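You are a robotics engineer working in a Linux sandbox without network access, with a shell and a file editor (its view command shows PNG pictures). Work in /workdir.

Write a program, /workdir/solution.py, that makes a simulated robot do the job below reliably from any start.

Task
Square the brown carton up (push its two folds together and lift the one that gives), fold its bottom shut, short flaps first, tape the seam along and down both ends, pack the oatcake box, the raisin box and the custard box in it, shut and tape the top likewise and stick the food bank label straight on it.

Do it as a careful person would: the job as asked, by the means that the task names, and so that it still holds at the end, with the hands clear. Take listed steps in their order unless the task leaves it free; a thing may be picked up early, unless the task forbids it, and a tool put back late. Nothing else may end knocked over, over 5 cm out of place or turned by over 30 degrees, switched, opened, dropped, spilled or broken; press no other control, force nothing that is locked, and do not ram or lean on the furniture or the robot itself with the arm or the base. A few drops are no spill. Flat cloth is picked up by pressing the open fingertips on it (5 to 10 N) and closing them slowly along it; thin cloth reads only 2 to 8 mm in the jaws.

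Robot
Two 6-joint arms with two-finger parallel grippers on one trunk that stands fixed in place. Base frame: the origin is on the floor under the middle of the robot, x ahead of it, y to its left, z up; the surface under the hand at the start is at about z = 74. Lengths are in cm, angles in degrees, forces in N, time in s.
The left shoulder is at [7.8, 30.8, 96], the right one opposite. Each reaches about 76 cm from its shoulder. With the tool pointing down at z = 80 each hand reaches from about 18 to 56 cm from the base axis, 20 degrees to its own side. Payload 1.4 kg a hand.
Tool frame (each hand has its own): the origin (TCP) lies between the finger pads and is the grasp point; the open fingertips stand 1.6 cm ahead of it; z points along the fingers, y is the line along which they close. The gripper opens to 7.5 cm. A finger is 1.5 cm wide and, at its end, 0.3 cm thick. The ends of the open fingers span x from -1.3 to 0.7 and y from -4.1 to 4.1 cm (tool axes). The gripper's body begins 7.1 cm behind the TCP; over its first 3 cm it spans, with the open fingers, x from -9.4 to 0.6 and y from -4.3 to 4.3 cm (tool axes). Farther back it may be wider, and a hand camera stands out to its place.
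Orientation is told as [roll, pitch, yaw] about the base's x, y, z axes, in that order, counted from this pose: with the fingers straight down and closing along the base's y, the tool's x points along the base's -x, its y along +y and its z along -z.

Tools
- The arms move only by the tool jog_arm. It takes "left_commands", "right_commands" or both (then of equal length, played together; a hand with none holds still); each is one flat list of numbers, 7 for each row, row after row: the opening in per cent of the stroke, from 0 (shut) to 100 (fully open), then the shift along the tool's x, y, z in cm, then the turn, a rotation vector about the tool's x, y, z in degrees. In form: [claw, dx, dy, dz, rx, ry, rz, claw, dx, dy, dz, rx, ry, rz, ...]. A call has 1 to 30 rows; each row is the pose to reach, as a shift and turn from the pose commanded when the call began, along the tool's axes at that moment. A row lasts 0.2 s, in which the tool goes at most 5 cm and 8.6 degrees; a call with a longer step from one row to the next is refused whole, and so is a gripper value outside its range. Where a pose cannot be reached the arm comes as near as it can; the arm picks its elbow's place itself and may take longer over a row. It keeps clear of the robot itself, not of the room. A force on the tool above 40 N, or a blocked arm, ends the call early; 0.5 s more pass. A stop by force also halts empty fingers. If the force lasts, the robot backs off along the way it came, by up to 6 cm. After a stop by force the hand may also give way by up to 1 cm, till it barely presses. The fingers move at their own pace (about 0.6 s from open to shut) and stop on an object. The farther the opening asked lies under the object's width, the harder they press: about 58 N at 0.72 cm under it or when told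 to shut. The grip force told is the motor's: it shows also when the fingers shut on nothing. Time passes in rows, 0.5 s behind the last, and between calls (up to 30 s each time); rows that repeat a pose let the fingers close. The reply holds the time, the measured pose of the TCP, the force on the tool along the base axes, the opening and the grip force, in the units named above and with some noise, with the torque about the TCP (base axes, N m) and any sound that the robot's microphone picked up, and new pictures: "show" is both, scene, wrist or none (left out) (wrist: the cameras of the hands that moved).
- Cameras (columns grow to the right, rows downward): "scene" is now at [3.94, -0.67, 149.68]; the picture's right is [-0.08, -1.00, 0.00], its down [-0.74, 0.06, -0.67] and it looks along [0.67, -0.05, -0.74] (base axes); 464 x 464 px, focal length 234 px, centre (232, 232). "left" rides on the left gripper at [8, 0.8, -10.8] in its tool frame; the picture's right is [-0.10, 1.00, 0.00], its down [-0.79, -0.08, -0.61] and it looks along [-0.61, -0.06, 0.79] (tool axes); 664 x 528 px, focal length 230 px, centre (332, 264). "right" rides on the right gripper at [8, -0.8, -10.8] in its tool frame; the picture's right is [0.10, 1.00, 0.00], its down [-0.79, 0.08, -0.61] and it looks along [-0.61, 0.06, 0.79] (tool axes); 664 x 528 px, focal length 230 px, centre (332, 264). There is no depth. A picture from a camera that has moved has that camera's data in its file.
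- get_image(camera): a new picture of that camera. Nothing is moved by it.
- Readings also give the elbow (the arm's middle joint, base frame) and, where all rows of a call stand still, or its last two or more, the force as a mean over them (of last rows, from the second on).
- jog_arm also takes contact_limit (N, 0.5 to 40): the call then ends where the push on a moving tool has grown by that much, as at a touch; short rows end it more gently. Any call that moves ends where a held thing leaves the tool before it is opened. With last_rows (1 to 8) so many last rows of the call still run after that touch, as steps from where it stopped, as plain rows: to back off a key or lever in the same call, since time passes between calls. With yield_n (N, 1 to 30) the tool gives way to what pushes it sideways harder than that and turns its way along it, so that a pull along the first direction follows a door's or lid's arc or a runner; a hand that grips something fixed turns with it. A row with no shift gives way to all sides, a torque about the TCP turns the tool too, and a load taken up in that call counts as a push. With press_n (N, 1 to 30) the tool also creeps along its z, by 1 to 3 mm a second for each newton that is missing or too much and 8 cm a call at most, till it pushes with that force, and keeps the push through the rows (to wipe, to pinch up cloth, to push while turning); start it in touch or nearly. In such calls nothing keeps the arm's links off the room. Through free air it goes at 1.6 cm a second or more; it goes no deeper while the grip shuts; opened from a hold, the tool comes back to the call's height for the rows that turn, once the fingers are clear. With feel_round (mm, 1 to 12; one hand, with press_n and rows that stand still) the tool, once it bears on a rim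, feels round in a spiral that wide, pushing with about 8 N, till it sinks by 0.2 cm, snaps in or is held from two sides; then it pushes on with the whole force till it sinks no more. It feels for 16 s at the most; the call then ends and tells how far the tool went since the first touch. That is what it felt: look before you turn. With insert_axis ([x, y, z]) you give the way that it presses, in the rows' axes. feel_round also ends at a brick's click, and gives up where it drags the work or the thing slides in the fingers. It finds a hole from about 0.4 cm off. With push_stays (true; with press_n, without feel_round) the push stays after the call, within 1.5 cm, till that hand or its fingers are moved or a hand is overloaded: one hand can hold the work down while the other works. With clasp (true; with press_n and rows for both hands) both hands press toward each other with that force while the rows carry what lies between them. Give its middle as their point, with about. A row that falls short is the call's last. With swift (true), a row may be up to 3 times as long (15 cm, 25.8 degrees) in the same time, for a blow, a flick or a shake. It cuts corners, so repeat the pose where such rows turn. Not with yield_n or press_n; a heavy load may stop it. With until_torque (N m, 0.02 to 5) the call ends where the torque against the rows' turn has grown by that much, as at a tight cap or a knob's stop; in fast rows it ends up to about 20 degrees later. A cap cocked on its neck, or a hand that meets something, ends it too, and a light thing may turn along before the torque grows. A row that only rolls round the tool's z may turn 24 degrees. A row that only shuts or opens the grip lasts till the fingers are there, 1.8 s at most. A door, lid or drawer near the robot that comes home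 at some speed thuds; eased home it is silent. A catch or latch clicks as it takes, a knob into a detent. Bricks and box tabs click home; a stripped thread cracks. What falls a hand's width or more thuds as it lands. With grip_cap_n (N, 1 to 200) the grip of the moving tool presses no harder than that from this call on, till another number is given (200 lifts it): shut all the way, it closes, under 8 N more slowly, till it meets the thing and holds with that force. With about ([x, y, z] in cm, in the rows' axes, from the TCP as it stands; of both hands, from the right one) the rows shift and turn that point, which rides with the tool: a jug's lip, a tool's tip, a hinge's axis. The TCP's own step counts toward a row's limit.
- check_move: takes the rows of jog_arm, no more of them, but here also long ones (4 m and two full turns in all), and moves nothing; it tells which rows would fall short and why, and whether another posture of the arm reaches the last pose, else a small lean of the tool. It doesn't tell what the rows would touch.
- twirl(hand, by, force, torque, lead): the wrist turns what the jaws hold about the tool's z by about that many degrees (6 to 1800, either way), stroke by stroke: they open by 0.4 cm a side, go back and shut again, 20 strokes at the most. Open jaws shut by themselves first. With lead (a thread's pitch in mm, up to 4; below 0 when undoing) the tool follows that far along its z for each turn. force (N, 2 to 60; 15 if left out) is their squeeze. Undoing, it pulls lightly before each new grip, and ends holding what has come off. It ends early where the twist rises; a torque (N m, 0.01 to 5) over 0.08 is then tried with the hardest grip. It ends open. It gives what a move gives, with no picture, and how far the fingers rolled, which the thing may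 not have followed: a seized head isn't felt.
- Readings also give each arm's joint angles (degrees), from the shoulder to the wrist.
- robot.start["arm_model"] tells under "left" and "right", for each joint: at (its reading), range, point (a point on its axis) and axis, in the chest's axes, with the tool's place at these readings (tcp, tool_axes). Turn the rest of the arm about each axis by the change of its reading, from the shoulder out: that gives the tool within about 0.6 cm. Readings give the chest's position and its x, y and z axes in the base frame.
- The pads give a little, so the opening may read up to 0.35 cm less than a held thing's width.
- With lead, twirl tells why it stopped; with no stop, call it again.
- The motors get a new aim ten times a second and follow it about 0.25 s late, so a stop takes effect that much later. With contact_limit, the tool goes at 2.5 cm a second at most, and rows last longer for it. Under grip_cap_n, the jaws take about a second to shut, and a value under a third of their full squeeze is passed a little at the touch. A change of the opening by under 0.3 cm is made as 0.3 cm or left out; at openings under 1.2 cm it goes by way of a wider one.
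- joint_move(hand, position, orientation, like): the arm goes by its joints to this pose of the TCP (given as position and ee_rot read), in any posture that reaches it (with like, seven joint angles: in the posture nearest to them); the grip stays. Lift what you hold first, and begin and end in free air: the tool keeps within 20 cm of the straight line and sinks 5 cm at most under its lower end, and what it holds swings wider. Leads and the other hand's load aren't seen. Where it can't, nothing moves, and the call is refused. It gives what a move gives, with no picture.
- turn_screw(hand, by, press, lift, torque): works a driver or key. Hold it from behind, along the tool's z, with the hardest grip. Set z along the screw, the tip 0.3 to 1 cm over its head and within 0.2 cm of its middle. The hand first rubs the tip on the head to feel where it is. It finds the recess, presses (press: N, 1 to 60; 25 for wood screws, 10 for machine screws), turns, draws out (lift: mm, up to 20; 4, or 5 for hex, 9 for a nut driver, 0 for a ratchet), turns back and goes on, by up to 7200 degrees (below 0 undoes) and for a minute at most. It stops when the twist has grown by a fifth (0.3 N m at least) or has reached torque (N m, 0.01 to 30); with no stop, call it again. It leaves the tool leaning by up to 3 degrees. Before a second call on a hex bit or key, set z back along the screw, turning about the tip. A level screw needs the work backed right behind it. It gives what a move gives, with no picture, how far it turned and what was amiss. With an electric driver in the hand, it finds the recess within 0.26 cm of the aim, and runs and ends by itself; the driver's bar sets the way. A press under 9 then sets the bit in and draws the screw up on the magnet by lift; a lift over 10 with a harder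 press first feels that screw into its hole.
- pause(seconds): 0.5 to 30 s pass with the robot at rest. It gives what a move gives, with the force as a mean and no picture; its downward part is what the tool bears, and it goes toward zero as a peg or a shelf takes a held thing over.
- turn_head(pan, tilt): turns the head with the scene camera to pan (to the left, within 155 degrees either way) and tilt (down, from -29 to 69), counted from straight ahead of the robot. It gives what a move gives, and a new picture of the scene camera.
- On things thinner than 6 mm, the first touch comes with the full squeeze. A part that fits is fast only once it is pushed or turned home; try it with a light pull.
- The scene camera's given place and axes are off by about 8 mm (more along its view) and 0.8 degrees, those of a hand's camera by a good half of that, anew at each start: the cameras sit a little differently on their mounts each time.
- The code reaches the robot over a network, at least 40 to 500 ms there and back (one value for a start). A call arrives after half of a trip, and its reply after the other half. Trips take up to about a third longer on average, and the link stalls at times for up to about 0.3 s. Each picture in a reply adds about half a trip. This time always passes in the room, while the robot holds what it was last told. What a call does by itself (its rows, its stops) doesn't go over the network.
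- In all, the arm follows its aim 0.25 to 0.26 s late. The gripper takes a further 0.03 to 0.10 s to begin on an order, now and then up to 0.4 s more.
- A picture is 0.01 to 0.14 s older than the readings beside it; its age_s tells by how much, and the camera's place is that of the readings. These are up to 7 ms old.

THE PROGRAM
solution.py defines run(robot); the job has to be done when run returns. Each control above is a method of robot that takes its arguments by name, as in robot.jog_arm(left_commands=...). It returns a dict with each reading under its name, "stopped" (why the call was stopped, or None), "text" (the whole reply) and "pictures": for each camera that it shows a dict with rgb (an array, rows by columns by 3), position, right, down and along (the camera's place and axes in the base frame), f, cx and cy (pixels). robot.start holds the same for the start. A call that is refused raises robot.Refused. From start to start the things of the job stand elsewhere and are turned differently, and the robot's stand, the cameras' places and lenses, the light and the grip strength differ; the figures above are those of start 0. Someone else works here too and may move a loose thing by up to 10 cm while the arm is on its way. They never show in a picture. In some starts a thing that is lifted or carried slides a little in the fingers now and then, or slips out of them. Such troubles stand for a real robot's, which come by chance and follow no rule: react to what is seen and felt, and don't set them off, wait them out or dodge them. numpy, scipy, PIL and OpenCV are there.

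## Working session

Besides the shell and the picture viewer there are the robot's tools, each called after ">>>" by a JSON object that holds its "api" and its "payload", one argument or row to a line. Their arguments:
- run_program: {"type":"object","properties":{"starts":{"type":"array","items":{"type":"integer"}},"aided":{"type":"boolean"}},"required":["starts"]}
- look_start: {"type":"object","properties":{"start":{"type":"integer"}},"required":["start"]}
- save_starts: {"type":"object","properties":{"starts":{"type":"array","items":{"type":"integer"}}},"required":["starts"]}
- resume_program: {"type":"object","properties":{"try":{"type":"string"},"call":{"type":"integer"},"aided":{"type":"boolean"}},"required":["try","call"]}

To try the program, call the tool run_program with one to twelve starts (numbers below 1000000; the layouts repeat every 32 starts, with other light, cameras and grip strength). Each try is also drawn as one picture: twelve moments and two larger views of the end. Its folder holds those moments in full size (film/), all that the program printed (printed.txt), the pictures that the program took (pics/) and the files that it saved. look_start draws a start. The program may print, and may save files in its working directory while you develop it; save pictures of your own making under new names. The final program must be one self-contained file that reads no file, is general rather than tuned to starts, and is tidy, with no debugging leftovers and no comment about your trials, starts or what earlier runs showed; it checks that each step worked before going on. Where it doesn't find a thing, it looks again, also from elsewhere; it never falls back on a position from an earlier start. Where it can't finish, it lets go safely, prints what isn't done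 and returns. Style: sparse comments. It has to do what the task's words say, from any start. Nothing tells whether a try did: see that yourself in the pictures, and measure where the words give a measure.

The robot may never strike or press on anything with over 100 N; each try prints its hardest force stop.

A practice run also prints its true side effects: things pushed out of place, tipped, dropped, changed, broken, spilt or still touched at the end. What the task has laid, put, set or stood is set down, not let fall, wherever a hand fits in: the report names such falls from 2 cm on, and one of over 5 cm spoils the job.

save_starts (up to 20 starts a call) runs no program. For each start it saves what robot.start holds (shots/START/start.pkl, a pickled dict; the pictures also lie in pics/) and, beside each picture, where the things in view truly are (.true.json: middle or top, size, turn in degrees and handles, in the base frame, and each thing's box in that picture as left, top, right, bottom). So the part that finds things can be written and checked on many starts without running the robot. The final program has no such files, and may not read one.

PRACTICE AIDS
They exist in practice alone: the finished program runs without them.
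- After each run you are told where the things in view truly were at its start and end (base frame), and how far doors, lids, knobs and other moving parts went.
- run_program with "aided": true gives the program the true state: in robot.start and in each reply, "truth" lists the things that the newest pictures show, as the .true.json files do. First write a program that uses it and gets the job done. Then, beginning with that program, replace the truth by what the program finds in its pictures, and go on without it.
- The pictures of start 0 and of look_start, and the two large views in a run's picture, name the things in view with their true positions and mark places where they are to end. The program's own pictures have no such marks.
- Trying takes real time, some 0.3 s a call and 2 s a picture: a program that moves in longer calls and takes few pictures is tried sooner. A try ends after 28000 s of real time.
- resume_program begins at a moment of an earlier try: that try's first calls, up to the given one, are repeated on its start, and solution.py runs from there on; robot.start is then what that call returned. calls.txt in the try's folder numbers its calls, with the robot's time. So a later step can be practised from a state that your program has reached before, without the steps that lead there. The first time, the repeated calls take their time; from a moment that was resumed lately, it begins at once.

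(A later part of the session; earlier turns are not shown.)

```bash
cd /workdir && sed -n 1,520p src/job.py
```

```text
# ---------------------------------------------------------------- looking and recovering

class Worker(Body):
    def __init__(self, robot):
        super().__init__(robot)
        self.packed, self.missed, self.put_down = [], [], None
        self.form, self.hinge, self.limp, self.fallen = FLAT_FORM, None, True, False
        self.label = self.gun_home = self.feeder_home = self.holder = None
        pictures = robot.start['pictures']
        self.white = {hand: table_shade(View(pictures[hand]))[1] for hand in HANDS}
        self.mount = {hand: find_hand_mount(pictures[hand], self.white[hand], self.arm[hand]) for hand in HANDS}

    def slack(self, hand, aims, *without):
        """The least room, in cm, that these aims leave to the joints' limits and to things not meant to be touched."""
        least = np.inf
        for aim in aims:
            q, margin = aim.joints(hand)
            if margin < 0:
                return margin - 10
            s = balls(hand, q, (aim.grip or 0) * 0.075)
            asked = balls(hand, q + give(hand, q, aim.p, aim.f)) if aim.f.any() else s
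            least = min(least, margin / 3, off_plate(s), off_plate(asked), *(b.gap(s) for b in self.blocks(*without)[1:]))
        return least

    def go(self, left=None, right=None, **options):
        if not self.move(left, right, **options):
            raise Trouble('an arm was stopped')

    def one(self, hand, aims, **options):
        self.go(**{hand: aims}, **options)

    def both(self, aims, **options):
        self.go(*map(aims, HANDS), **options)

    def leave(self, hand):
        way, self.arm[hand].way_out = self.arm[hand].way_out, []
        self.one(hand, way, step=1.5)

    def wait(self, seconds):
        self.take(self.robot.pause(seconds=seconds))

    def look(self):
        view = View(self.robot.get_image(camera='scene')['pictures']['scene'], self.mount['scene'])
        arms = np.vstack([self.shape(h, ik(h, arm.p, arm.R)[0]) for h, arm in self.arm.items()])
        self.sight = Sight(view, table_shade(view)[0], arms)
        return self.sight

    def peer(self, hand):
        """A look through a hand's camera, with the dark fingers left out."""
        sight = Sight(View(self.robot.get_image(camera=hand)['pictures'][hand], self.mount[hand]), self.white[hand])
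        arm = self.arm[hand]
        wedge = sight.area([arm.point(A(0.7, s * (arm.width / 2 + y), z)) for s in (1, -1) for y, z in ((1, 2.4), (6, -6), (6, -13))])
        sight.seen = 1 - cv2.dilate(cv2.medianBlur(fingers(sight.shade), 15), KERNEL) * wedge
        return sight

    def seek(self, name, finder):
        """Finds a thing in the newest picture, or else from other places."""
        found = finder(self.sight)
        for pan, tilt in ((25, 62), (-25, 62)):
            if found is None:
                self.take(self.robot.turn_head(pan=pan, tilt=tilt))
                found = finder(self.look())
                self.take(self.robot.turn_head(**HEAD))
        for hand in HANDS:
            if found is None:
                self.travel(**{hand: LOOKOUT[hand]})
                found = finder(self.peer(hand))
                self.rest()
        if found is None:
            raise Trouble(f'the {name} is not to be seen as it should be')
        return found

    def survey(self):
        self.rest()
        self.look()
        for name in BOXES:
            if name not in self.packed:
                self.things[name] = self.seek(name, lambda sight: sight.box(name, self.top))
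        self.find_gun()
        self.find_label(self.label is None)
        note(self, 'survey')

    def find_gun(self):
        def finder(sight):
            gun = None if self.fallen else sight.gun(self.top)
            return gun or self.gun_home and sight.tumbled_gun(Block((self.edge + 23, -35, TABLE), 0, (46, 80, 5)), self.things['carton'])

        self.things['gun'] = self.seek('tape gun', finder)
        self.fallen = isinstance(self.things['gun'], Tumbled)

    def find_label(self, needed):
        def finder(sight):
            return sight.label(Block((self.edge + 36, self.side - 50, TABLE), 0, (36, 100, 5)))

        self.label = self.seek('label', finder) if needed else finder(self.sight) or self.label
        self.things['feeder'] = Block(self.label.at(1.4), self.label.yaw, (14.2, 12, 7.6))

    def likeliest(self, sight, forms, guesses=()):
        fits = [(sight.card(self.top, self.things.get('gun'), form, guess), form) for form, guess in zip_longest(forms, guesses)]
        return max((f for f in fits if f[0] and f[0].fit > (0.8 if f[1] is LYING_FORM else 0.88)), key=lambda f: f[0].fit, default=None)

    def find_carton(self, *forms):
        """Surveys the table and finds the carton in the form it last had, or in the likeliest of those given."""
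        self.survey()
        self.things['carton'], self.form = self.seek('carton', lambda sight: self.likeliest(sight, forms or [self.form]))
        note(self, 'carton')
        return self.things['carton']

    def expect(self, place, form=None):
        self.form = form or self.form
        self.things['carton'] = Block(place.foot, place.yaw, self.form.size)

    def unmoved(self, name, old, new, within):
        note(self, 'unmoved', name, new and (new.foot - old.foot)[:2], new and round(wrap(new.yaw - old.yaw, 180), 1), getattr(new, 'fit', ''))
        if new is None or norm(new.foot - old.foot) > within or abs(wrap(new.yaw - old.yaw, 180)) > 5 * within:
            raise Trouble(f'the {name} has moved')
        return new

    def confirm_carton(self):
        carton = self.things['carton']
        self.unmoved('carton', carton, self.look().card(self.top, self.things.get('gun'), self.form, carton), 1.6)

    def back_off(self):
        """Sets down what a hand still holds and takes both hands clear."""
        for hand, arm in self.arm.items():
            if arm.width < 1 and arm.load:
                arm.held = arm.load = self.put_down = None
                self.fallen |= hand == 'right'
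            way, arm.way_out, arm.loose = arm.way_out, [], arm.loose and self.holder is not None
            if not way and norm(arm.p - REST[hand].p) > 4:
                grip = arm.grip if arm.held is not None or arm.grip < 5 and arm.width < 0.15 else min(100, arm.width / 0.075 + 30)
                here = Aim(arm.p, arm.R, TCP, grip=grip)
                backward = -arm.R[:, 2] * (arm.held is None)
                options = [here.but(by) for by in (backward * 5 + Z * 3, backward * 2 + Z * 5, Z * 5, Z * 2)]
                way = [here, next((aim for aim in options if self.slack(hand, [aim], *self.things) > 0), here)]
            if way:
                self.move(**{hand: way}, step=1.2)
                self.align(arm)
        for _ in range(3):
            try:
                return self.put_down and self.put_down()
            except Trouble as trouble:
                print(f'setting down: {trouble}')

    def attempt(self, step, *args, tries=6):
        for left in reversed(range(tries)):
            try:
                return step(*args)
            except (Trouble, self.robot.Refused, ValueError, IndexError, cv2.error) as trouble:
                note(self, 'error', __import__('traceback').format_exc() if not isinstance(trouble, Trouble) else '')
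                print(f'{step.__name__}: {trouble}')
                self.back_off()
                if not left:
                    raise Trouble(trouble) from None


# ---------------------------------------------------------------- the job

class Job(Worker):
    def begin(self):
        self.rest()
        self.mount['scene'] = find_mount(self.take(self.robot.turn_head(**HEAD))['pictures']['scene'])
        self.edge, self.side = self.look().table()
        self.top = Block((self.edge + 26, self.side - 63, TABLE), 0, (52, 126, 5))
        self.find_carton()

    def make_room(self):
        """Eases the label feeder back a little where it leaves the carton too little room."""
        for _ in range(3):
            self.find_carton()
            label, self.feeder_home = self.label, self.feeder_home or self.label
            by = min(56 - self.things['feeder'].corners()[:, 0].min(), 4 - norm(label.foot - self.feeder_home.foot))
            if by < 0.7:
                return
            way = (-3, 4), (-2.5, -5.7), (1, -5.7), (3.2, -5.7)
            ways = [(hand, [label_aim(label, hand, *at, 0, tilt) for at in way]) for hand in HANDS for tilt in (56, 52)]
            hand, way = max(ways, key=lambda way: min(self.slack(*way, 'feeder'), 2))
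            arm, along = self.arm[hand], label.W @ X
            self.travel(**{hand: way[0]})
            self.one(hand, way[1:3], step=2)
            self.steady(hand)
            arm.way_out = way[2::-1]
            self.one(hand, way[3], step=0.6)
            start, push, lead, moved = arm.point(), 7, 0, []
            while push < 27 and np.ptp(moved or [0]) < by - 0.2:
                self.one(hand, way[3].but(along * lead, p=start, f=along * push - Z * 2), step=0.5)
                moved.append((arm.point() - start) @ along)
                push, lead = (push, lead + 0.3) if moved[-1] > lead + 0.1 else (push + 2, lead)
                note(self, 'feeder', 'food bank label', moved[-1], push)
            self.leave(hand)

    @property
    def spot(self):
        """Where the carton is worked on."""
        limit = self.things['feeder'].corners()[:, 0].min() - 15
        return Block((max(min(39, limit), self.edge + 9), -1, TABLE), 0, self.form.size)

    # ------------------------------------------------------------ boxes

    @property
    def verge(self):
        """How far to the left the boxes have to lie to be out of the way."""
        return min(25.5, self.side - 21)

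    def grasps(self, name, options):
        box, rated = self.things[name], []
        for grasp in options:
            aims = [box_aim(box, grasp, up, 100) for up in (0, 5)]
            if min(aim.joints('left')[1] for aim in aims) > 3:
                room = min(self.slack('left', aims[:1], name), 0.5)
                rated.append((np.abs(grasp) @ (3, 0.5, 2, 0) - room * 25 + self.missed.count((name, grasp)) * 15, room, grasp))
        return [grasp for _, room, grasp in sorted(rated) if room > -0.8]

    def lift_box(self, name, grasp):
        box = self.things[name]
        self.travel(box_aim(box, grasp, 5, 100))
        self.go(box_aim(box, grasp, 3.2))
        box = blend(box, self.unmoved(name, box, self.peer('left').box(name, Block(box.foot, 0, (24, 24, 4))), 2.4), 0.9)
        self.go(box_aim(box, grasp, 2.8))
        self.steady('left')
        self.missed.append((name, grasp))
        self.go(box_aim(box, grasp), step=1)
        if self.left.p[2] > self.left.aim.point(TCP)[2] + 1.4 + abs(grasp[2]) / 40:
            raise Trouble(f'a finger came down on the {name}')
        self.go(box_aim(box, grasp, grip=0), hold=5, grip_cap_n=12)
        note(self, 'box', name, self.left.width)
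        if abs(self.left.width - box.size[1]) > 0.7:
            raise Trouble(f'missed the {name}')
        del self.things[name], self.missed[-1]
        aim = self.left.aim
        along = aim.R.T @ box.W
        self.left.held = np.array([[*(aim.at + along @ A(x, 0, 2)), 3] for x in np.linspace(-1, 1, 3) * (box.size[0] / 2 - 2)])
        self.left.load, self.put_down = (1.2, aim.at), lambda: self.set_box(name, box, grasp)
        self.go(box_aim(box, grasp, 5.5), step=2)

    def release(self, by):
        self.left.held = self.left.load = self.put_down = None
        self.go(self.left.aim.but(grip=min(100, (self.left.width + by) / 0.075)), hold=3)

    def set_box(self, name, place, grasp):
        self.travel(box_aim(place, grasp, 5.5))
        self.go([box_aim(place, grasp, 1.5), box_aim(place, grasp, -0.2)], step=1.2)
        self.release(1.7)
        self.things[name] = place
        self.go(box_aim(place, grasp, 5))

    def parking(self, name, grasp, handy):
        """A free place at the left for a box held so; if handy, one where an upright hand can take it again."""
        box, level = self.things[name], (grasp[0], grasp[1], 0, grasp[3])
        others = self.blocks(name)[1:] + [Block((50, self.verge - 42, TABLE), 0, (70, 80, 5))]
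        places = [Block((x, y, TABLE), yaw, box.size) for x in np.arange(max(self.edge + 4.5, 27), 64, 1.5)
                  for y in np.arange(self.side - 4.5, self.verge + 2.5, -1) for yaw in (0, 90, 180, -90)]
        for place in sorted(places, key=lambda b: b.foot[0] - b.foot[1] + abs(wrap(b.yaw - box.yaw)) / 40):
            rim = place.rim()
            if rim[:, 0].min() < self.edge + 1.5 or rim[:, 1].max() > self.side - 1.5 or min(b.gap(rim) for b in others) < 2.7:
                continue
            slack = [self.slack('left', [box_aim(place, g, up, 97) for up in (0, 5.5)], name)
                     for g in (level, *pack_grasps(name))]
            if slack[0] > 0.5 and (not handy or max(slack[1:]) > 1):
                return place, level
        return None

    def park(self, name):
        options = [(shift, pitch, side, turn) for turn in (0, 180) for shift in (0, 2, -2)
                   for pitch in range(-50, 51, 10) for side in (0, 8, -8)]
        for handy, grasp in product((True, False), self.grasps(name, options)[:6]):
            found = self.parking(name, grasp, handy)
            if found:
                self.lift_box(name, grasp)
                self.set_box(name, *found)
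                return True
        return False

    def draw(self, name):
        """Draws a box that the jaws can't take toward the shoulder, under the pad of the farther finger."""
        box = self.things[name]
        back = unit(A(6, 30, TABLE) - box.foot)
        top = eased('left', Aim(box.at(z=box.size[2]) + back * 0.3, lean(heading(-back), 15, -90), TIP + Y * 3.9, grip=100))
        place = Block(box.foot + back * 10, box.yaw, box.size)
        if place.foot[0] < self.edge + 7 or place.foot[1] > self.side - 7:
            raise Trouble(f'no hold on the {name}')
        self.travel(top.but(back * 2 + Z * 6))
        self.go(top.but(Z * 1.5))
        self.steady('left')
        end = top.but(back * 10)
        self.go([top, top.but(f=-Z * 4), end.but(f=back * 2 - Z * 4), end, end.but(Z * 6)], step=1)
        self.things[name] = place

    def clear_table(self):
        zone = Block((50, self.verge - 40, TABLE), 0, (70, 80, 5))
        for _ in range(8):
            self.find_carton()
            names = [name for name in BOXES if name in self.things and zone.gap(self.things[name].rim()) < 0]
            if not names:
                return
            names.sort(key=lambda name: -self.things[name].foot[1])
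            if not any(map(self.park, names)):
                self.draw(names[0])
        raise Trouble('no way to move the boxes aside')

    # ------------------------------------------------------------ squaring up

    def opening_slack(self, flat):
        swept = Block(flat.at(0, 6), flat.yaw, (25.2, 49.4, 15))
        rooms = {name: spacing(b, swept) for name, b in self.things.items() if name != 'carton'}
        if self.label.foot[1] > flat.at(12.6, 8.5)[1]:
            # Only a short flap comes near, and the label's free end yields to it.
            rooms['feeder'] = max(rooms['feeder'], min(spacing(Block(self.label.at(2.6), self.label.yaw, FEEDER), swept), 0.9))
        room = min(*rooms.values(), flat.at(-14, 6)[0] - self.edge, flat.corners()[:, 0].min() - self.edge + 2)
        if room < 0:
            return room - 3
        tube = Block(flat.at(0, 7.6), flat.yaw, TUBE)
        feel, hold = pin_aims(flat)
        right = [raise_aim(flat, 0.2, a, out) for a, out in ((0, 2.5), (45, 0), (90, 0), (140, 0))]
        right += [upend_aim(tube, 0, *more, grip=100) for more in ((45, -2.5), (27, 2.5, 0))]
        left = min(self.slack('left', [feel.but(Z * 5, f=Z * 0), feel, hold], 'carton'), (flat.foot[0] - 39) / 2, (flat.foot[1] + 20) / 2)
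        return min(room, left, self.slack('right', right, 'carton'))

    def flat_place(self, flat):
        places = [Block((x, y, TABLE), yaw, FLAT) for x in np.r_[39:42:0.5, 42:54] for y in range(-20, -3, 2) for yaw in range(-20, 21, 5)]
        places.sort(key=lambda b: norm(b.foot - flat.foot) + abs(b.yaw - flat.yaw) / 6 + abs(b.yaw) / 4 + abs(b.foot[1] + 12) / 3 + 9 * (b.foot[1] < -15))
        best = -np.inf, None
        for place in places:
            best = max(best, (self.opening_slack(place), place), key=lambda b: b[0])
            if best[0] > 1.2:
                break
        return best

    def drag(self, flat, place, angle):
        above = 6 + 2 * WIDE * sin(angle)
        self.travel(*(drag_aim(flat, h, above) for h in HANDS))
        self.confirm_carton()
        self.both(lambda h: drag_aim(flat, h, 0.2), step=1.5)
        z = {h: self.arm[h].point()[2] - TABLE for h in HANDS}
        way = [blend(flat, place, t) for t in np.linspace(0, 1, 5)]
        pull = {h: unit(drag_aim(place, h, 0).p - drag_aim(flat, h, 0).p + 1e-3) * 3 - Z * 6 for h in HANDS}
        self.both(lambda h: [drag_aim(flat, h, z[h], -Z * 6)] + [drag_aim(b, h, z[h], pull[h]) for b in way], step=1.2)
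        self.both(lambda h: [drag_aim(place, h, z[h], -Z * 3), drag_aim(place, h, z[h]), drag_aim(place, h, above)])
        self.things['carton'] = Block(place.foot, place.yaw, FLAT + Z * (above - 6))

    def find_fold(self):
        """The carton's outline when flat, and how far its wall stands up."""
        return unfolded(self.find_carton(FLAT_FORM, TUBE_FORM), self.form)

    def lay_out(self):
        """Slides the carton, while it is still about flat, to where both hands can open it."""
        flat, angle = self.find_fold()
        for _ in range(3 * (angle < 35)):
            slack, place = self.flat_place(flat)
            note(self, 'lay', place.foot, place.yaw, slack, self.opening_slack(flat))
            if self.opening_slack(flat) > min(slack - 0.5, 0.7) and abs(flat.yaw) < 22:
                break
            self.drag(flat, place, angle)
            flat, angle = self.find_fold()
        return flat, angle

    def pin(self, flat):
        """Gets the left fingertip onto the lower layer; returns the table's height as the right one reads it."""
        def aim(x, z, press=0):
            return feel.but(flat.W @ A(x + 1.6, 0, z), f=-Z * press)

        (feel, hold), over = pin_aims(flat), raise_aim(flat, 0, 0, 2.5)
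        self.travel(aim(-1.6, 5), over.but(Z * 8))
        self.confirm_carton()
        self.go(aim(-1.6, -0.8), over.but(-Z * 0.6), step=1.2)
        z, floor = (self.arm[h].point()[2] - TABLE for h in HANDS)
        self.go(aim(-1.6, z, 11))
        bare, x, up = self.left.point()[2], 1.0, 0.45
        for _ in range(5):
            self.left.way_out = [aim(x, z + 0.7), aim(x - 2.5, z + 2), aim(x - 2.5, 7)]
            self.go([aim(x - 2.6, z + up + 0.4), aim(x - 1.8, z + up), aim(x, z + up)], step=0.5)
            height = self.left.point()[2] - TABLE - z
            self.go(aim(x, z + 0.35, 11))
            thickness = self.left.point()[2] - bare
            note(self, 'pin', height, thickness)
            if 0.12 < thickness < 0.55:
                hold = hold.but(p=self.left.aim.p)
                self.go(hold, turn=3)
                self.left.way_out = [hold.but(flat.W @ A(*by), f=Z * 0) for by in ((0, 0, 0.4), (-2, 0, 1.7), (-3, 0, 7))]
                note(self, 'pinned', hold.f)
                return floor
            self.go([aim(x, z + 2), aim(x - 2.6, z + 2)], step=1)
            x, up = (x + 0.8, up - height + 0.7) if thickness < 0.55 else (x, up - max(height - 0.85, 0.2))
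        raise Trouble('found no hold on the lower layer')

    def see_fold(self, flat):
        """Like find_fold, with the hands staying on the carton."""
        guesses = flat, Block(flat.at(0, 7.6), flat.yaw, TUBE)
        carton, self.form = self.likeliest(self.look(), (FLAT_FORM, TUBE_FORM), guesses) or (None, self.form)
        if carton is None:
            raise Trouble('lost sight of the carton')
        self.things['carton'] = carton
        note(self, 'carton')
        return unfolded(carton, self.form)

    def square_up(self):
        flat, angle = self.lay_out()
        if angle > 85:
            return
        floor = self.pin(flat)
        flat, angle = self.see_fold(flat)
        self.go(right=[raise_aim(flat, floor + 0.25, max(angle - 20, 0), out) for out in (2, -2.4)], step=0.6)
        touch = (self.right.aim.p - self.right.point()) @ flat.W @ Y - 2 if angle < 5 else 0
        note(self, 'under', touch)
        self.go(right=[raise_aim(flat, floor, max(a, angle - 20), touch * (1 - a / 90), 6 if a < 5 else 4.5)
                       for a in (0, 3, 10, 20, 30, 45, 60)], step=1.2)
        note(self, 'raised')
        if self.see_fold(flat)[1] < 40:
            raise Trouble('the fold did not come up')
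        bend = 139
        for _ in range(3):
            self.go(right=[raise_aim(flat, floor, a, 0, 4) for a in np.linspace(75, bend, 6)], step=1.2)
            note(self, 'bent', bend)
            self.wait(8)
            self.go(right=[raise_aim(flat, floor, a, 1) for a in (bend - 10, 112, 100)] + [raise_aim(flat, floor, 88, 5)], step=1.5)
            angle = self.see_fold(flat)[1]
            if not 55 < angle < 88:
                break
            bend = min(bend + (91 - angle) * 1.5, 152)
        self.go(right=self.right.aim.but((0, -3, 3)))
        self.leave('left')
        if self.find_fold()[1] < 84:
            raise Trouble('the carton is not square')

    def tip_up(self, lying, spot):
        """Takes the lying carton by its upper near flap, draws it upright and carries it to the spot."""
        near = Block(lying.at(spot.foot[0] - lying.at(lying.size[0] / 2 + WIDE)[0]), lying.yaw, lying.size)
        goal = Block(spot.at(-lying.size[0] / 2 - WIDE - 1, np.clip(near.foot[1] - spot.foot[1], 0, 5) * self.limp), spot.yaw, lying.size)
        way = [upend_aim(lying, 0, 50, -3, grip=100).but((0, -3, 2)), upend_aim(lying, 0, 45, -2.5, 0, 100), upend_aim(lying, 0, up=0, grip=100)]
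        self.travel(right=way[0])
        self.confirm_carton()
        self.right.way_out, self.right.loose = way[::-1], True
        self.go(right=way[1:], step=2)
        self.go(right=[upend_aim(lying, 0, up=0, grip=45), upend_aim(lying, 10, grip=32), upend_aim(lying, 20, grip=20)], step=1.5)
        self.go(right=upend_aim(lying, 20), hold=4, grip_cap_n=20)
        note(self, 'pinched', self.right.width)
        if not 0.1 < self.right.width < 1:
            raise Trouble('missed the flap')
        self.right.way_out, self.right.loose = [upend_aim(near, 70, 55, -4, grip=100)], False
        self.go(right=[upend_aim(blend(lying, near, min((a - 20) / 40, 1)), a, up=a / 55) for a in range(27, 91, 9)], step=2, turn=3)
        note(self, 'stood')
        self.right.way_out = []
        start, end = (upend_aim(place, 90, up=2.6) for place in (near, goal))
        self.go(right=[start, end.but(Y * np.clip(end.p[1] - start.p[1], -2, 2)), end], step=1.2, turn=3)
        note(self, 'carried')
        self.go(right=[upend_aim(goal, 90, up=0.3), upend_aim(goal, 90, up=0.3, grip=50)], step=1, hold=2)
        self.go(right=[upend_aim(goal, 90, 60, -5, grip=70), upend_aim(goal, 90, 50, -6, grip=70).but((-2, -3, 0))], step=1.5)

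    def stand_up(self, hinge, form):
        upright = LIMP_FORM if self.limp else standing(hinge, 0, 0, 0)
        for _ in range(5):
            carton = self.find_carton(form, upright) if self.hinge == hinge else self.find_carton(form)
            right = upright if self.hinge == hinge and self.sight.open_above(carton) else form
            if self.form is not right:
                carton = self.find_carton(right)
            if right is upright:
                return
            propped = carton.fit < 0.94 and spacing(carton, self.things['feeder']) < 1
            if propped or abs(carton.yaw) > 20 or self.slack('right', [upend_aim(carton, 0, up=0, grip=100)], 'carton') < -0.5:
                self.swing(A(max(43, self.edge + carton.size[0] / 2 + 1.4), -4, TABLE), -carton.yaw, True)
            else:
                self.hinge = hinge
                self.tip_up(carton, self.spot)
                self.expect(self.spot, upright)
        raise Trouble('the carton did not stand up')

    # ------------------------------------------------------------ moving the carton

    def clasp(self, aim, force):
        """Brings both fingertips onto opposite walls; returns how far out of their aims they bear."""
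        self.travel(*(aim(h, 3.5, 0).but(Z * 2.5) for h in HANDS))
        self.confirm_carton()
        self.both(lambda h: aim(h, 1.5, 0), step=2)
        self.steady(*HANDS)
        self.both(lambda h: [aim(h, 0, 0), aim(h, -0.3, min(force, 4))], step=0.7)
        out = np.mean([(self.arm[h].point() - aim(h, 0, 0).p) @ (aim(h, 1, 0).p - aim(h, 0, 0).p) for h in HANDS])
        note(self, 'clasp', round(out, 2))
        if abs(out) > 1.2:
            raise Trouble('the fingers did not meet the walls')
        return out

    def swing(self, goal, turn, lying=False):
        """Holds two opposite walls between shut fingertips, slides the carton and turns it as far as the arms allow."""
        def aim(h, out, f, t=0, up=0):
            centre = carton.foot + (goal - carton.foot) * t + Z * ((LYING[2] if lying else self.hinge) - 2.8 + up)
            return clasp_aim(centre, way + by * t, reach, h, 40 if lying or carton.size[2] < self.hinge + 6 else 48, out, f, lead * (t > 0))

        carton = self.things['carton']
        pairs = [(90 + wrap(carton.yaw + offset, 180), reach) for offset, reach in ((0, LONG), (90, WIDE))[:2 - lying]]
        strokes = [(np.clip(way + turn, 45, 135) - way, way, reach) for way, reach in pairs if abs(way - 90) < 53 or lying]
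        by, way, reach = min(strokes, key=lambda s: abs(turn - s[0]))
        lead, force = np.clip(by / 5, -1, 1) * (0.3 + 0.55 * len(self.packed)), 2.5 if self.limp else 5 + 0.7 * len(self.packed)
        out = self.clasp(aim, force)
        self.both(lambda h: [aim(h, out, force, t) for t in np.linspace(0, 1, 9)], step=1, hold=1)
        note(self, 'swung')
        self.both(lambda h: [aim(h, out, 0, 1), aim(h, 2, 0, 1), aim(h, 2.5, 0, 1, 3)], step=1)
        self.expect(Block(goal, carton.yaw + by, carton.size))

    def shove(self, by):
        """Pushes the carton away, or draws it nearer, by the two ends of a long wall."""
        carton, way = self.things['carton'], np.sign(by)
        goal = Block(carton.foot + X * by, 0, carton.size)
        self.travel(*(shove_aim(carton, h, way, 3).but((0, 2 * SIDE[h], 2)) for h in HANDS))
        self.confirm_carton()
        self.both(lambda h: shove_aim(carton, h, way, 1.5), step=2)
        self.steady(*HANDS)
        push = X * way * 0.5 * len(self.packed)
        self.both(lambda h: [shove_aim(place, h, way).but(f=push) for place in (carton, goal)], step=0.7, hold=1)
        self.both(lambda h: [shove_aim(goal, h, way, 1.5), shove_aim(goal, h, way, 2).but((0, 4 * SIDE[h], 3))], step=1.5)
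        self.expect(goal)

    def position(self, place=None, taped_end=False):
        """Brings the standing carton square onto its place; if asked, with its taped end to the left."""
        for _ in range(9):
            carton, goal = self.find_carton(), (place or self.spot).foot
            turn, off = -carton.yaw, carton.foot - goal
            if taped_end and self.sight.taped(carton, self.hinge + 0.3, -1) > self.sight.taped(carton, self.hinge + 0.3, 1) + 0.3:
                turn = (turn + 200) % 360 - 20 if abs(turn) < 20 else wrap(turn + 180)
```

```bash
cd /workdir && sed -n 520,1033p src/job.py
```

```text
                turn = (turn + 200) % 360 - 20 if abs(turn) < 20 else wrap(turn + 180)
            cramped = off[0] > 3 and min(self.slack(h, [shove_aim(carton, h, -1, 3)], 'carton') for h in HANDS) < 0
            if abs(turn) > 8 or abs(off[1]) > 3 or cramped:
                self.swing(goal, turn)
            elif not max(-1.6, self.edge + 8 - goal[0]) < off[0] < np.clip(42 - goal[0], 1.6, 3):
                self.shove(-off[0])
            else:
                return carton
        raise Trouble('the carton does not come into place')

    def topple(self):
        """Lets the shut carton down on its far side, pivoting between two fingertips."""
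        def aim(h, out, f, angle=0):
            return topple_aim(carton, edge, h, angle, out, f)

        carton = self.find_carton(standing(UPTURNED))
        if self.sight.taped(carton, UPTURNED + 0.3, 1) < 0.3:
            return
        carton, edge = self.position(), self.spot.at(-6)
        out = self.clasp(aim, 7.5)
        self.both(lambda h: [aim(h, out, 7.5, a) for a in range(0, 91, 10)], step=1, hold=2)
        note(self, 'toppled')
        self.both(lambda h: [aim(h, out, 0, 90), aim(h, 2, 0, 90), aim(h, 3.5, 0, 90).but(Z * 3)], step=1)
        self.expect(Block(edge + X * LYING[0] / 2, 0, LYING), LYING_FORM)
        carton = self.find_carton(LYING_FORM)
        if self.sight.taped(carton, LYING[2], 1) > 0.3:
            raise Trouble('the carton did not tip over')

    # ------------------------------------------------------------ flaps

    def touch_flaps(self, aims, confirm=True):
        """Brings fingertips onto flaps; aims gives their poses by how far off the card they are."""
        self.travel(**aims(3))
        if confirm:
            self.confirm_carton()
        self.go(**aims(1.5))
        self.steady(*aims(0))
        self.go(**aims(0), step=1)

    def crease(self, carton, long, hands, angles, brace=None):
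        """Folds flaps, matching the fingers' push to how far they lag; a hand that braces the carton feels it slide."""
        others = {h: arm.aim.but(p=arm.point()) for h, arm in self.arm.items() if h not in hands and arm.aim.f.any()}
        push, resist, slide, down, across = 5.5 if long else 4, 0, 0, dict.fromkeys(hands, 0), carton.W @ X
        near = long and 'left' in hands
        for angle in angles:
            for _ in range(5 if angle < 70 else 3):
                aims = {h: flap_aim(carton, self.hinge, h, long, angle, 0, push, down[h]) for h in hands}
                sideways = sum(aim.f for aim in aims.values()) * (0.6, 0.6, 0) + across * resist
                self.go(**{h: aim.but(across * np.clip(slide, -1, 1)) for h, aim in aims.items()},
                        **{h: aim.but(f=aim.f - sideways) for h, aim in others.items()}, step=1)
                slide = (self.arm[brace].point() - others[brace].p) @ across if brace else 0
                off = {h: self.arm[h].point(aim.at) - aim.p - across * slide for h, aim in aims.items()}
                lag = np.mean([flap_axes(carton, h, long, angle)[0] @ off[h] for h in hands])
                note(self, 'crease' if long else 'crs', angle, round(lag, 2), round(push, 1), round(resist, 1), A(*down.values()), 'brown carton')
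                for h in hands:
                    down[h] = np.clip(down[h] + 1.5 * (off[h][2] - lag * sin(angle)), -(4.5 if near else 2) * max(cos(angle), 0), 3)
                if not long and angle < 80:
                    lag = max(flap_axes(carton, h, long, angle - 15)[0] @ off[h] for h in hands) - 0.2
                push = np.clip(push + 1.8 * lag, 5.5 if near and angle < 70 else 2, 12 if long else 7)
                resist = np.clip(resist + 2 * slide, -5, 5)
                if lag < 0.45:
                    break
            if not -5 < lag < 2 or min(flap_axes(carton, h, long, angle)[1] @ off[h] for h in hands) < -3:
                raise Trouble('a flap does not follow the finger')

    def feel_flap(self, carton, start):
        """The carton's place as the left hand feels it: a light push bends the unfolded near flap by a known little."""
        if start:
            return carton
        aim = flap_aim(carton, self.hinge, 'left', True, 12, 0, 5.5)
        self.go(aim, step=1)
        ahead = (aim.p - self.left.point()) @ flap_axes(carton, 'left', True, 12)[0]
        note(self, 'felt', ahead)
        return Block(carton.at(np.clip(1.5 * ahead, -0.3, 1.5)), carton.yaw, carton.size)

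    def leave_flaps(self, carton, long, angles):
        self.go(**{h: [flap_aim(carton, self.hinge, h, long, a, 1.5) for a in np.linspace(angle - 12, 45, 5)] for h, angle in angles.items()}, step=1.5)

    def fold_short(self):
        """Bends the short flaps well past level, so that they stay down; boxes inside stop the right one."""
        def within_reach(hand):
            return self.slack(hand, [flap_aim(carton, self.hinge, hand, False, *at) for at in ((0, 3), (90, 0), (159, 0))], 'carton') > 0.5

        carton, before, open_form = self.find_carton(), self.form, standing(self.hinge, 0, 0, 0)
        if not (self.limp and abs(carton.yaw) < 18 and all(map(within_reach, HANDS))):
            carton = self.position()
        deep = ['left'] if self.packed else HANDS
        self.touch_flaps(lambda out: {h: flap_aim(carton, self.hinge, h, False, 0, out) for h in HANDS})
        self.crease(carton, False, HANDS, (14, 24, 34, 46, 60, 75, 92))
        self.crease(carton, False, deep, (110, 130, 147, 159))
        self.wait(4)
        self.leave_flaps(carton, False, {h: 159 if h in deep else 92 for h in HANDS})
        self.both(lambda h: flap_aim(carton, self.hinge, h, False, 40, 4), step=2)
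        note(self, 'short')
        carton = self.find_carton(standing(self.hinge, 90, 0, 0), open_form)
        if self.form is open_form:
            self.expect(carton, before)
            raise Trouble('a short flap still stands')
        self.limp = False

    def long_flaps(self):
        """Finds the carton, and by how much its near and its far flap are folded."""
        forms = {standing(self.hinge, 90, near, far): far for near, far in product((0, 25, 53), repeat=2)}
        carton = self.find_carton(*forms)
        note(self, 'flaps', self.sight.near_flap(carton, self.hinge), forms[self.form], self.sight.far_flap(carton, self.hinge))
        return self.sight.near_flap(carton, self.hinge), min(forms[self.form], self.sight.far_flap(carton, self.hinge))

    def fold_far(self, carton, start):
        """The right hand folds the empty carton's far flap while the left one braces the near wall."""
        def flap(*more):
            return flap_aim(carton, self.hinge, 'right', True, *more)

        def wall(*more):
            return flap_aim(carton, self.hinge, 'left', True, 0, *more).but(carton.W @ A(0, -5, -7.3))

        self.touch_flaps(lambda out: {'left': wall(out), 'right': flap(start, out)})
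        self.go(wall(0, 1))
        self.crease(carton, True, ['right'], [a for a in LONG_STEPS if a > start], 'left')
        self.go(wall(0), flap(90, 0, 9))
        self.wait(4)
        self.leave_flaps(carton, True, {'right': 90})
        self.go(wall(3), self.right.aim.but((-1, -6, 3)), step=2)

    def fold_near(self, carton, start):
        """The left hand folds the near flap while the right one holds the carton down by the far one."""
        def press(z, f=0):
            return Aim(carton.at(2.8 + min(z, 3) ** 2 / 9, -4, self.hinge + z), carton.W @ lean(90, 32), f=-Z * f, grip=0)

        self.touch_flaps(lambda out: {'left': flap_aim(carton, self.hinge, 'left', True, start, out + 0.7), 'right': press(4 + out)})
        self.go(right=[press(2, 3), press(0.4, 8), press(0.4, 15)], step=1)
        felt = self.feel_flap(carton, start)
        self.crease(felt, True, ['left'], [a for a in LONG_STEPS if a > start], 'right')
        self.go(flap_aim(felt, self.hinge, 'left', True, 90, 0, 9), press(0.4, 9))
        self.wait(4)
        self.leave_flaps(felt, True, {'left': 90})
        self.go(self.left.aim.but((0, 3, 3)), [press(0.4), press(7), press(7).but(-Y * 5)], step=1.5)

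    def fold_near_packed(self, carton, start):
        """The right hand keeps its short flap down till the near flap is over it."""
        def short(*more):
            return flap_aim(carton, self.hinge, 'right', False, *more).but(carton.W @ X * 2.6, R=carton.W @ lean(90, 32), at=TIP, grip=0)

        self.touch_flaps(lambda out: {'left': flap_aim(carton, self.hinge, 'left', True, start, out), 'right': short(45, out)})
        self.go(right=[short(70, 0, 2), short(95, 0, 5), short(95, 0, 11)], step=1)
        note(self, 'anchor')
        if self.right.point()[2] < self.right.aim.p[2] - 1.3:
            self.go(right=short(125, 0, 0, 11), step=1)
        felt = self.feel_flap(carton, start)
        self.crease(felt, True, ['left'], [a for a in LONG_STEPS[:8] if a > start])
        self.go(right=[short(85), short(50, 3), short(30, 5)], step=1.5)
        self.crease(felt, True, ['left'], LONG_STEPS[8:])
        self.go(flap_aim(felt, self.hinge, 'left', True, 90, 0, 10))
        self.wait(4)
        self.leave_flaps(felt, True, {'left': 90})
        self.go(self.left.aim.but((0, 3, 4)))

    def fold_far_packed(self, carton, start):
        """The left hand steadies the carton on the near flap while the right one folds the far flap."""
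        def far(*more):
            return flap_aim(carton, self.hinge, 'right', True, *more)

        def near(*more):
            return flap_aim(aside, self.hinge, 'left', True, *more)

        aside = Block(carton.at(0.4, 5), carton.yaw, carton.size)
        self.touch_flaps(lambda out: {'left': near(45, out), 'right': far(start, out)})
        self.go([near(56), near(74, 0, 3), near(90, 0, 11)], step=1.2)
        self.crease(carton, True, ['right'], [a for a in LONG_STEPS if a > start])
        self.go(near(90, 0, 9), far(90, 0, 9))
        self.wait(4)
        self.leave_flaps(carton, True, {'right': 90})
        self.leave_flaps(aside, True, {'left': 90})
        self.go(self.left.aim.but((0, 3, 4)), self.right.aim.but((-1, -6, 3)))

    def fold_long(self):
        """Folds the long flaps one by one, till both stay more than half shut."""
        for _ in range(6):
            near, far = self.long_flaps()
            if self.packed:
                folds = (self.fold_near_packed, near), (self.fold_far_packed, far)
            else:
                folds = (self.fold_far, far), (self.fold_near, near)
            fold, angle = next((way for way in folds if way[1] < 41), (None, 0))
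            if not fold:
                return
            fold(self.position(), max(angle - 12, 0))
            note(self, 'short')
        raise Trouble('a long flap still stands')

    def hold(self, carton):
        """Presses both long flaps shut under the left hand's open jaws."""
        above = carton.size[2] - self.hinge
        self.travel(hold_aim(carton, self.hinge, above + 3))
        self.confirm_carton()
        self.steady('left')
        self.go([hold_aim(carton, self.hinge, min(z, above), f) for z, f in ((4, 0), (2, 3), (0.4, 8), (0.4, 15))], step=1)
        note(self, 'held')
        if abs(self.left.point()[2] - self.left.aim.p[2]) > 1.3:
            raise Trouble('the flaps do not lie flat')
        self.things['carton'] = Block(carton.foot, carton.yaw, (*carton.size[:2], self.hinge + 0.3))

    # ------------------------------------------------------------ tape

    def confirm_gun(self, gun):
        return self.unmoved('tape gun', gun, self.peer('right').gun(Block(gun.at(6), 0, (36, 36, 6))), 2.5)

    def swivel_gun(self, to):
        """Slides and turns the gun on the table toward a place, as far as the wrist allows."""
        def within_reach(t, turn):
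            return all(swivel_aim(blend(gun, to, k, 360), turn).joints('right')[1] > 2 for k in np.linspace(0, t, 9))

        gun = self.things['gun']
        share, turn = next((way for way in product((1, 0.75, 0.5, 0.25), (0, 180)) if within_reach(*way)), (0, 0))
        if not share:
            raise Trouble('the tape gun is out of reach')
        way = [blend(gun, to, t, 360) for t in np.linspace(0, share, 5)]
        self.travel(right=swivel_aim(gun, turn, 8, 100))
        self.confirm_gun(gun)
        self.go(right=swivel_aim(gun, turn), step=2)
        self.go(right=swivel_aim(gun, turn, 0, 0), hold=3, grip_cap_n=200)
        if not 1.5 < self.right.width < 3.6:
            raise Trouble('missed the tape gun')
        self.go(right=[swivel_aim(place, turn, 0.5) for place in way] + [swivel_aim(way[-1], turn)], step=1, turn=3)
        self.go(right=swivel_aim(way[-1], turn, 0, 100), hold=2)
        self.go(right=swivel_aim(way[-1], turn, 8))
        self.things['gun'] = way[-1]
        self.survey()

    def gun_slack(self, gun):
        return self.slack('right', [gun_aim(gun, up) for up in (0, 8)], 'gun')

    def gun_station(self, gun):
        """The nearest place for the gun where the hand can take it the way it tapes with."""
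        places = [Gun(gun.foot + (x, y, 0), yaw) for x, y, yaw in product(range(-10, 7, 2), range(-10, 11, 2), range(20, 61, 5))]
        others = self.blocks('gun')[1:] + [Block(self.spot.foot, 0, (40, 54, 10))]
        for place in sorted(places, key=lambda g: norm(g.at(9.5) - gun.at(9.5)) + abs(g.yaw - gun.yaw) / 6):
            if place.at(-9)[0] > self.edge and self.gun_slack(place) > 3.5 and min(b.gap(place.rim()) for b in others) > 2:
                return place
        raise Trouble('no place to take the tape gun from')

    def grip_gun(self, gun, width):
        self.go(right=self.right.aim.but(grip=0), hold=4, grip_cap_n=200)
        note(self, 'gun', self.right.width)
        if abs(self.right.width - width) > 1.1:
            raise Trouble('missed the tape gun')
        aim, rim = self.right.aim, gun.rim()
        del self.things['gun']
        self.right.held = np.column_stack([(rim[:, :3] - aim.p) @ aim.R, rim[:, 3]])
        self.right.load = 4.5, (gun.at(10.3, 0, 2.1) - aim.p) @ aim.R

    def lay_gun(self, place, aim, *away):
        self.travel(right=aim.but(Z * 8), step=3, turn=6)
        note(self, 'gundown', 'red tape gun', self.right.p, self.right.width)
        self.go(right=[aim.but(Z * 3), aim.but(Z * 0.5)], step=1.2)
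        self.right.held = self.right.load = self.put_down = None
        self.move(right=aim.but(Z * 0.2), step=1)
        self.move(right=aim.but(Z * 0.2, grip=away[0].grip), hold=3)
        self.things['gun'] = place
        self.go(right=away, step=1.5)

    def fetch_gun(self, gun):
        """Brings a fallen gun a step on: from its wrong side onto its edge, from there onto its right side, and then back."""
        def carried(aim, place):
            turn = place.axes @ gun.axes.T
            down = Aim(place.hub + turn @ (aim.p - gun.hub), turn @ aim.R, TCP, grip=0)
            return [down] + [down.but(Z * up - down.R[:, 2] * 4.5, grip=100) for up in (0, 8)]

        def rating(aim, place):
            room = min(place.rim()[:, 0].min() - self.edge - 5, *(b.gap(place.rim()) - 3 for b in self.blocks('gun')[1:]))
            room = min(room, self.slack('right', carried(aim, place), 'gun'), 0.5 if place.lie[0] == 180 else 3)
            return room + reach[aim] - norm(place.hub - self.gun_home.at(6)) / 20

        roll = gun.lie[0]
        goals = {0: [(40, (0, 0))], 90: [(65, (24, gun.lie[1]))], 180: [(-115, (267, 51)), (55, (180, 0))]}[roll]
        reach = {aim: min(self.slack('right', [aim], 'gun'), 1) for aim in (fallen_aim(gun, turn) for turn in (0, 180))}
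        places = [Tumbled((x, y, TABLE), yaw + by, lie) for (yaw, lie), x, y, by in product(goals, range(38, 60, 3), range(-52, -33, 4), (0, -15, 15))]
        aim, place = max(product(reach, places), key=lambda way: rating(*way))
        note(self, 'fetch', gun.lie, gun.foot, gun.yaw, gun.fit, 'red tape gun', place.foot, place.yaw, rating(aim, place))
        above = eased('right', aim.but(Z * 7))
        self.travel(right=above)
        self.go(right=eased('right', aim.but(Z * 4.5)))
        self.steady('right')
        self.go(right=aim, step=1)
        self.grip_gun(gun, 5.4 if roll == 90 else 2.5)
        self.put_down = lambda: self.lay_gun(place, *carried(aim, place))
        self.go(right=above.but(grip=0), step=2)
        self.put_down()
        self.fallen = roll > 0
        self.survey()

    def ready_gun(self):
        self.survey()
        self.gun_home = self.gun_home or self.things['gun']
        for _ in range(8):
            gun = self.things['gun']
            if self.fallen:
                self.fetch_gun(gun)
            elif self.gun_slack(gun) < 1:
                self.swivel_gun(self.gun_station(gun))
            else:
                return
        raise Trouble('the tape gun does not come to lie within reach')

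    def stow_gun(self):
        """Leaves the gun as it was found."""
        for _ in range(3):
            self.survey()
            gun, home = self.things['gun'], self.gun_home
            if norm(gun.at(9.5) - home.at(9.5)) < 3 and abs(wrap(gun.yaw - home.yaw)) < 15:
                return
            self.swivel_gun(home)
        raise Trouble('the tape gun is not back in its place')

    def take_gun(self):
        gun = self.things['gun']
        self.travel(right=gun_aim(gun, 8))
        self.go(right=gun_aim(gun, 3.5))
        seen = self.confirm_gun(gun)
        self.go(right=gun_aim(seen, 3))
        self.steady('right')
        self.go(right=gun_aim(seen), step=1.2)
        place = seen if self.gun_slack(gun) > 2 else self.gun_station(gun)
        self.grip_gun(seen, 2.5)
        self.put_down = lambda: self.lay_gun(place, gun_aim(place, 0, 0), gun_aim(place, 8))
        self.go(right=gun_aim(seen, 8, 0), step=2)
        note(self, 'gunup', 'red tape gun', self.right.p)

    def run_tape(self, carton):
        """Lays tape up the right end wall and along the seam to just past its middle."""
        def aim(y, *more):
            aside = np.interp(y, (1 - LONG, 2.5 - LONG, 3), A(0.1, 0.3, 0.46) * askew - (0.4, 0.45, 0.6))  # pressed on, the gun straightens
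            return roller_aim(carton, self.hinge, roller, y, *more).but(carton.W @ X * aside)

        def roll(y, z, fy=0, fz=0, **options):
            self.go(hold_aim(carton, self.hinge, 0.4, 15, 0.6 * fy), aim(y, z, fy, fz), step=0.7, **options)
            at = carton.W.T @ (self.right.point(roller) - carton.at(z=self.hinge))
            note(self, 'roll', round(y, 1), round(z, 1), fy, fz, at)
            return at[1:]

        roller, askew, low, off = GUN_GRIP.T @ (ROLLER - HANDLE), 0, max(-6.5, 5 - self.hinge), -LONG - 5
        beside = aim(off - 4, 6 - self.hinge).but(X * max(self.edge + 15 - carton.foot[0], 0))
        self.travel(right=beside.but(R=rotv(Y * 15) @ beside.R), step=3, turn=6)
        self.go(right=aim(off, 4.2), step=2.5)
        self.steady('right')
        seen = self.peer('left').roller(carton, self.hinge, off)
        note(self, 'roller', seen is not None and seen - self.right.point(roller))
        if seen is None:
            raise Trouble('the tape gun sits askew in the hand')
        roller, askew = self.right.R.T @ (seen - self.right.p), (seen - self.right.point(roller)) @ carton.W @ X
        self.go(right=aim(off + 0.7, low), step=2)
        self.steady('right')
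        self.right.way_out = [aim(off, 0), aim(off - 1, 5)]
        for y in np.arange(off + 3, off + 9, 0.8):
            wall = roll(y, low, hold=1)[0]
            if y - wall > 1.3:
                break
        else:
            raise Trouble('the roller did not meet the wall')
        pressed = min(roll(wall, low, 6.5)[0], wall + 1)
        roll(pressed, low, 6.5)
        roll(pressed, -1, 6.5)
        for z in np.arange(-0.2, 4.5, 0.6):
            y, top = roll(wall, z, 2.5)
            if y > wall + 1.8:
                break
        else:
            raise Trouble('the roller did not get over the edge')
        top = min(top, 1.6)
        roll(wall + 2.8, top + 0.5)
        self.steady('right', within=0.3)
        roll(wall + 2.8, top - 0.3, 0, -2)
        for y in (2.6, 2.4):
            top = roll(wall + y, top - 0.3, 0, -7.5)[1] + 0.2
        if top < -0.7:
            raise Trouble('the roller slipped off the edge')
        self.right.way_out = []
        roll(wall + 14.4, top, 0.9, -7.5)
        self.go(right=[aim(wall + 14.4, top), aim(wall + 13, top + 4), aim(wall + 4, top + 6)], step=1.2)

    def tape_end(self, second):
        self.ready_gun()
        carton = self.position(taped_end=second)
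        self.hold(carton)
        self.take_gun()
        self.run_tape(carton)
        self.put_down()
        self.go([hold_aim(carton, self.hinge, 0.4), hold_aim(carton, self.hinge, 5)], step=1.2)
        self.travel(REST['left'], inspect_aim(carton, self.hinge))
        down, before = self.peer('right').tape_down(carton, self.hinge), self.form
        carton = self.find_carton(standing(self.hinge), before)
        along = min(self.sight.taped(carton, self.hinge + 0.3, side) for side in (-1, 1)[:1 + second])
        note(self, 'taped', along, down)
        if along < 0.9 or down < 3:
            self.expect(carton, before)
            raise Trouble('the tape does not cover the seam and the end')
        self.expect(carton, standing(self.hinge))

    # ------------------------------------------------------------ packing

    def put_in(self, name):
        options = pack_grasps(name)
        for _ in range(4):
            carton = self.position()
            if self.grasps(name, options):
                break
            if not self.park(name):
                self.draw(name)
        else:
            raise Trouble(f'no hold on the {name}')
        aims = pack_way(carton, BOXES[name], len(self.packed))
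        self.lift_box(name, self.grasps(name, options)[0])
        self.travel(aims[0], step=3)
        self.steady('left')
        self.confirm_carton()
        for i, aim in enumerate(aims[1:]):
            self.left.way_out = aims[i::-1]
            self.go(aim, step=1.2)
            note(self, 'pack', name)
            short = self.left.p[2] - aim.p[2]
            if short > 3:
                raise Trouble(f'the {name} does not go in')
        if len(self.packed) == 1 and short > 1.2:  # a finger stands on the first box: edge that one aside
            self.go([aims[-1].but(carton.W @ A(x, 0, short + z)) for x, z in ((0, 0), (-1.8, 0), (-1.8, 0.8), (0, 0.8))] + aims[-1:], step=0.8)
            note(self, 'pack', name, 'aside')
        self.release(1)
        self.leave('left')
        note(self, 'pack', name)

    def inside(self, name):
        carton = self.things['carton']
        self.travel(pack_way(carton, BOXES[name], len(self.packed))[0])
        return bool(self.peer('left').patches(name, Block(carton.foot, carton.yaw, (15, 22, 8)), 8, 2))

    def pack(self, name):
        if name in self.things or not self.inside(name):  # a box that slipped may have landed inside
            self.put_in(name)
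            if not self.inside(name):
                raise Trouble(f'the {name} is not in the carton')
        self.packed.append(name)

    # ------------------------------------------------------------ label

    def take_label(self):
        """Pinches the end that overhangs the feeder and peels the label off; returns the hand and its tilt."""
        def rating(hand, tilt):
            way = [label_aim(label, hand, *at, 50, tilt) for at in ((-3, 2), (1.4, -0.7), (2.3, 0.7), (-2, 12))]
            return min(self.slack(hand, way, 'feeder'), 2.5) - tilt / 50

        self.find_label(True)
        label = self.label
        hand, tilt = max(product(HANDS, (48, 55, 62, 68)), key=lambda way: rating(*way) - (way[1] < 55))
        self.travel(**{hand: label_aim(label, hand, -3, 2, 50, tilt)})
        label = self.unmoved('label', label, self.peer(hand).label_again(label, self.arm[hand].R), 2.5)
        self.one(hand, label_aim(label, hand, -1.2, 0.9, 50, tilt))
        self.steady(hand)
        self.one(hand, label_aim(label, hand, 1.4, -0.7, 50, tilt), step=1)
        self.arm[hand].loose = True
        self.one(hand, label_aim(label, hand, 1.8, -0.1, 12, tilt), hold=2)
        self.one(hand, label_aim(label, hand, 2.3, 0.7, 0, tilt), hold=5, grip_cap_n=15)
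        note(self, 'pinch', hand, tilt, 'food bank label')
        self.one(hand, [label_aim(label, hand, 1.7, 4, 0, tilt), label_aim(label, hand, -2, 12, 0, tilt)], step=1.5)
        self.arm[hand].held = np.array([[0, 0, 4, 4], [0, 1.5 * SIDE[hand], 8.5, 4]])
        return hand, tilt

    def stick_label(self):
        limit = self.things['feeder'].corners()[:, 0].min() - 21
        carton = self.position(Block((max(min(39, limit), self.edge + 9, 33), -1, TABLE), 0, LABEL))
        hand, tilt = self.holder = self.holder or self.take_label()
        other, s = HANDS[hand == 'left'], SIDE[hand]
        hover, place = (Block(carton.at(x, s * y, UPRIGHT + 0.2), carton.yaw, LABEL) for x, y in ((-2.5, 5), (2.6, 0)))
        self.travel(**{hand: stick_aim(hover, hand, tilt, -3, 11)})
        self.steady(hand)
        self.confirm_carton()
        end = Block(hover.at(0, -5.5 * s, 3), hover.yaw, LABEL)
        seen = self.sight.label_end(end, s)
        note(self, 'over', 'food bank label', carton.yaw, seen and seen.foot - end.foot, seen and seen.yaw)
        self.arm[hand].held = self.holder = None
        if seen is None:
            self.arm[hand].loose = False
            raise Trouble('the label is not in the hand')
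        self.one(hand, stick_aim(place, hand, tilt, -3, 10.5))
        self.steady(hand)
        self.one(hand, [stick_aim(place, hand, tilt, -9.7 * (1 - cos(a)), 0.7 + 9.7 * sin(a)) for a in (48, 36, 24, 12, 0)], step=0.8)
        note(self, 'laid', 'food bank label')
        self.travel(**{other: rub_aim(place, other, 0, 4, 5)})
        self.one(other, [rub_aim(place, other, 0, *more) for more in ((3.8, 0), (3.8, 0, 6), (3.8, 1), (0.3, 1.5), (0.3, 0), (0.3, 0, 9))], step=1)
        self.one(hand, stick_aim(place, hand, tilt, 0.3, 1.2, 20), hold=3)
        self.one(hand, [stick_aim(place, hand, tilt, 4.5, 1.2, 20), stick_aim(place, hand, tilt, 12, 6, 20)], step=0.8)
        self.arm[hand].loose = False
        self.one(other, [rub_aim(place, other, 0, 0.3, up) for up in (0, 1.5, 6)], step=1.5)

    def smooth_label(self):
        """Presses the label down all over, and checks that it lies straight."""
        carton = self.position()
        label = self.sight.stuck_label(carton, Block(carton.at(z=UPRIGHT + 0.2), carton.yaw, LABEL))
        note(self, 'done', 'food bank label', carton.yaw, label and label.foot - carton.foot, label and label.yaw)
        if label is None or abs(wrap(label.yaw - carton.yaw, 180)) > 8:
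            raise Trouble('the label does not lie straight on the top')
        self.travel(rub_aim(label, 'left', 0, -3.8, 4))
        self.confirm_carton()
        for y, x in product((-3.8, 0, 3.8), (-2.2, 2.2)):
            self.go([rub_aim(label, 'left', x, y, *more) for more in ((1.5,), (0,), (0, 6), (0,), (1.5,))], step=1.5)
        self.go(self.left.aim.but(Z * 4))

    def plan(self):
        def shut(end):
            return [(f'fold the {end} short flaps', self.fold_short), (f'fold the {end} long flaps', self.fold_long),
                    (f'tape one end of the {end}', self.tape_end, False), (f'tape the other end of the {end}', self.tape_end, True)]

        return [('find the things', self.begin), ('clear the table', self.clear_table), ('make room', self.make_room),
                ('square the carton up', self.square_up), ('stand it on end', self.stand_up, UPTURNED, TUBE_FORM), *shut('bottom'),
                ('tip it over', self.topple), ('stand it upright', self.stand_up, UPRIGHT, LYING_FORM),
                *((f'pack the {name}', self.pack, name) for name in BOXES), *shut('top'),
                ('stick the label on', self.stick_label), ('press the label down', self.smooth_label), ('put the tape gun back', self.stow_gun)]
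```

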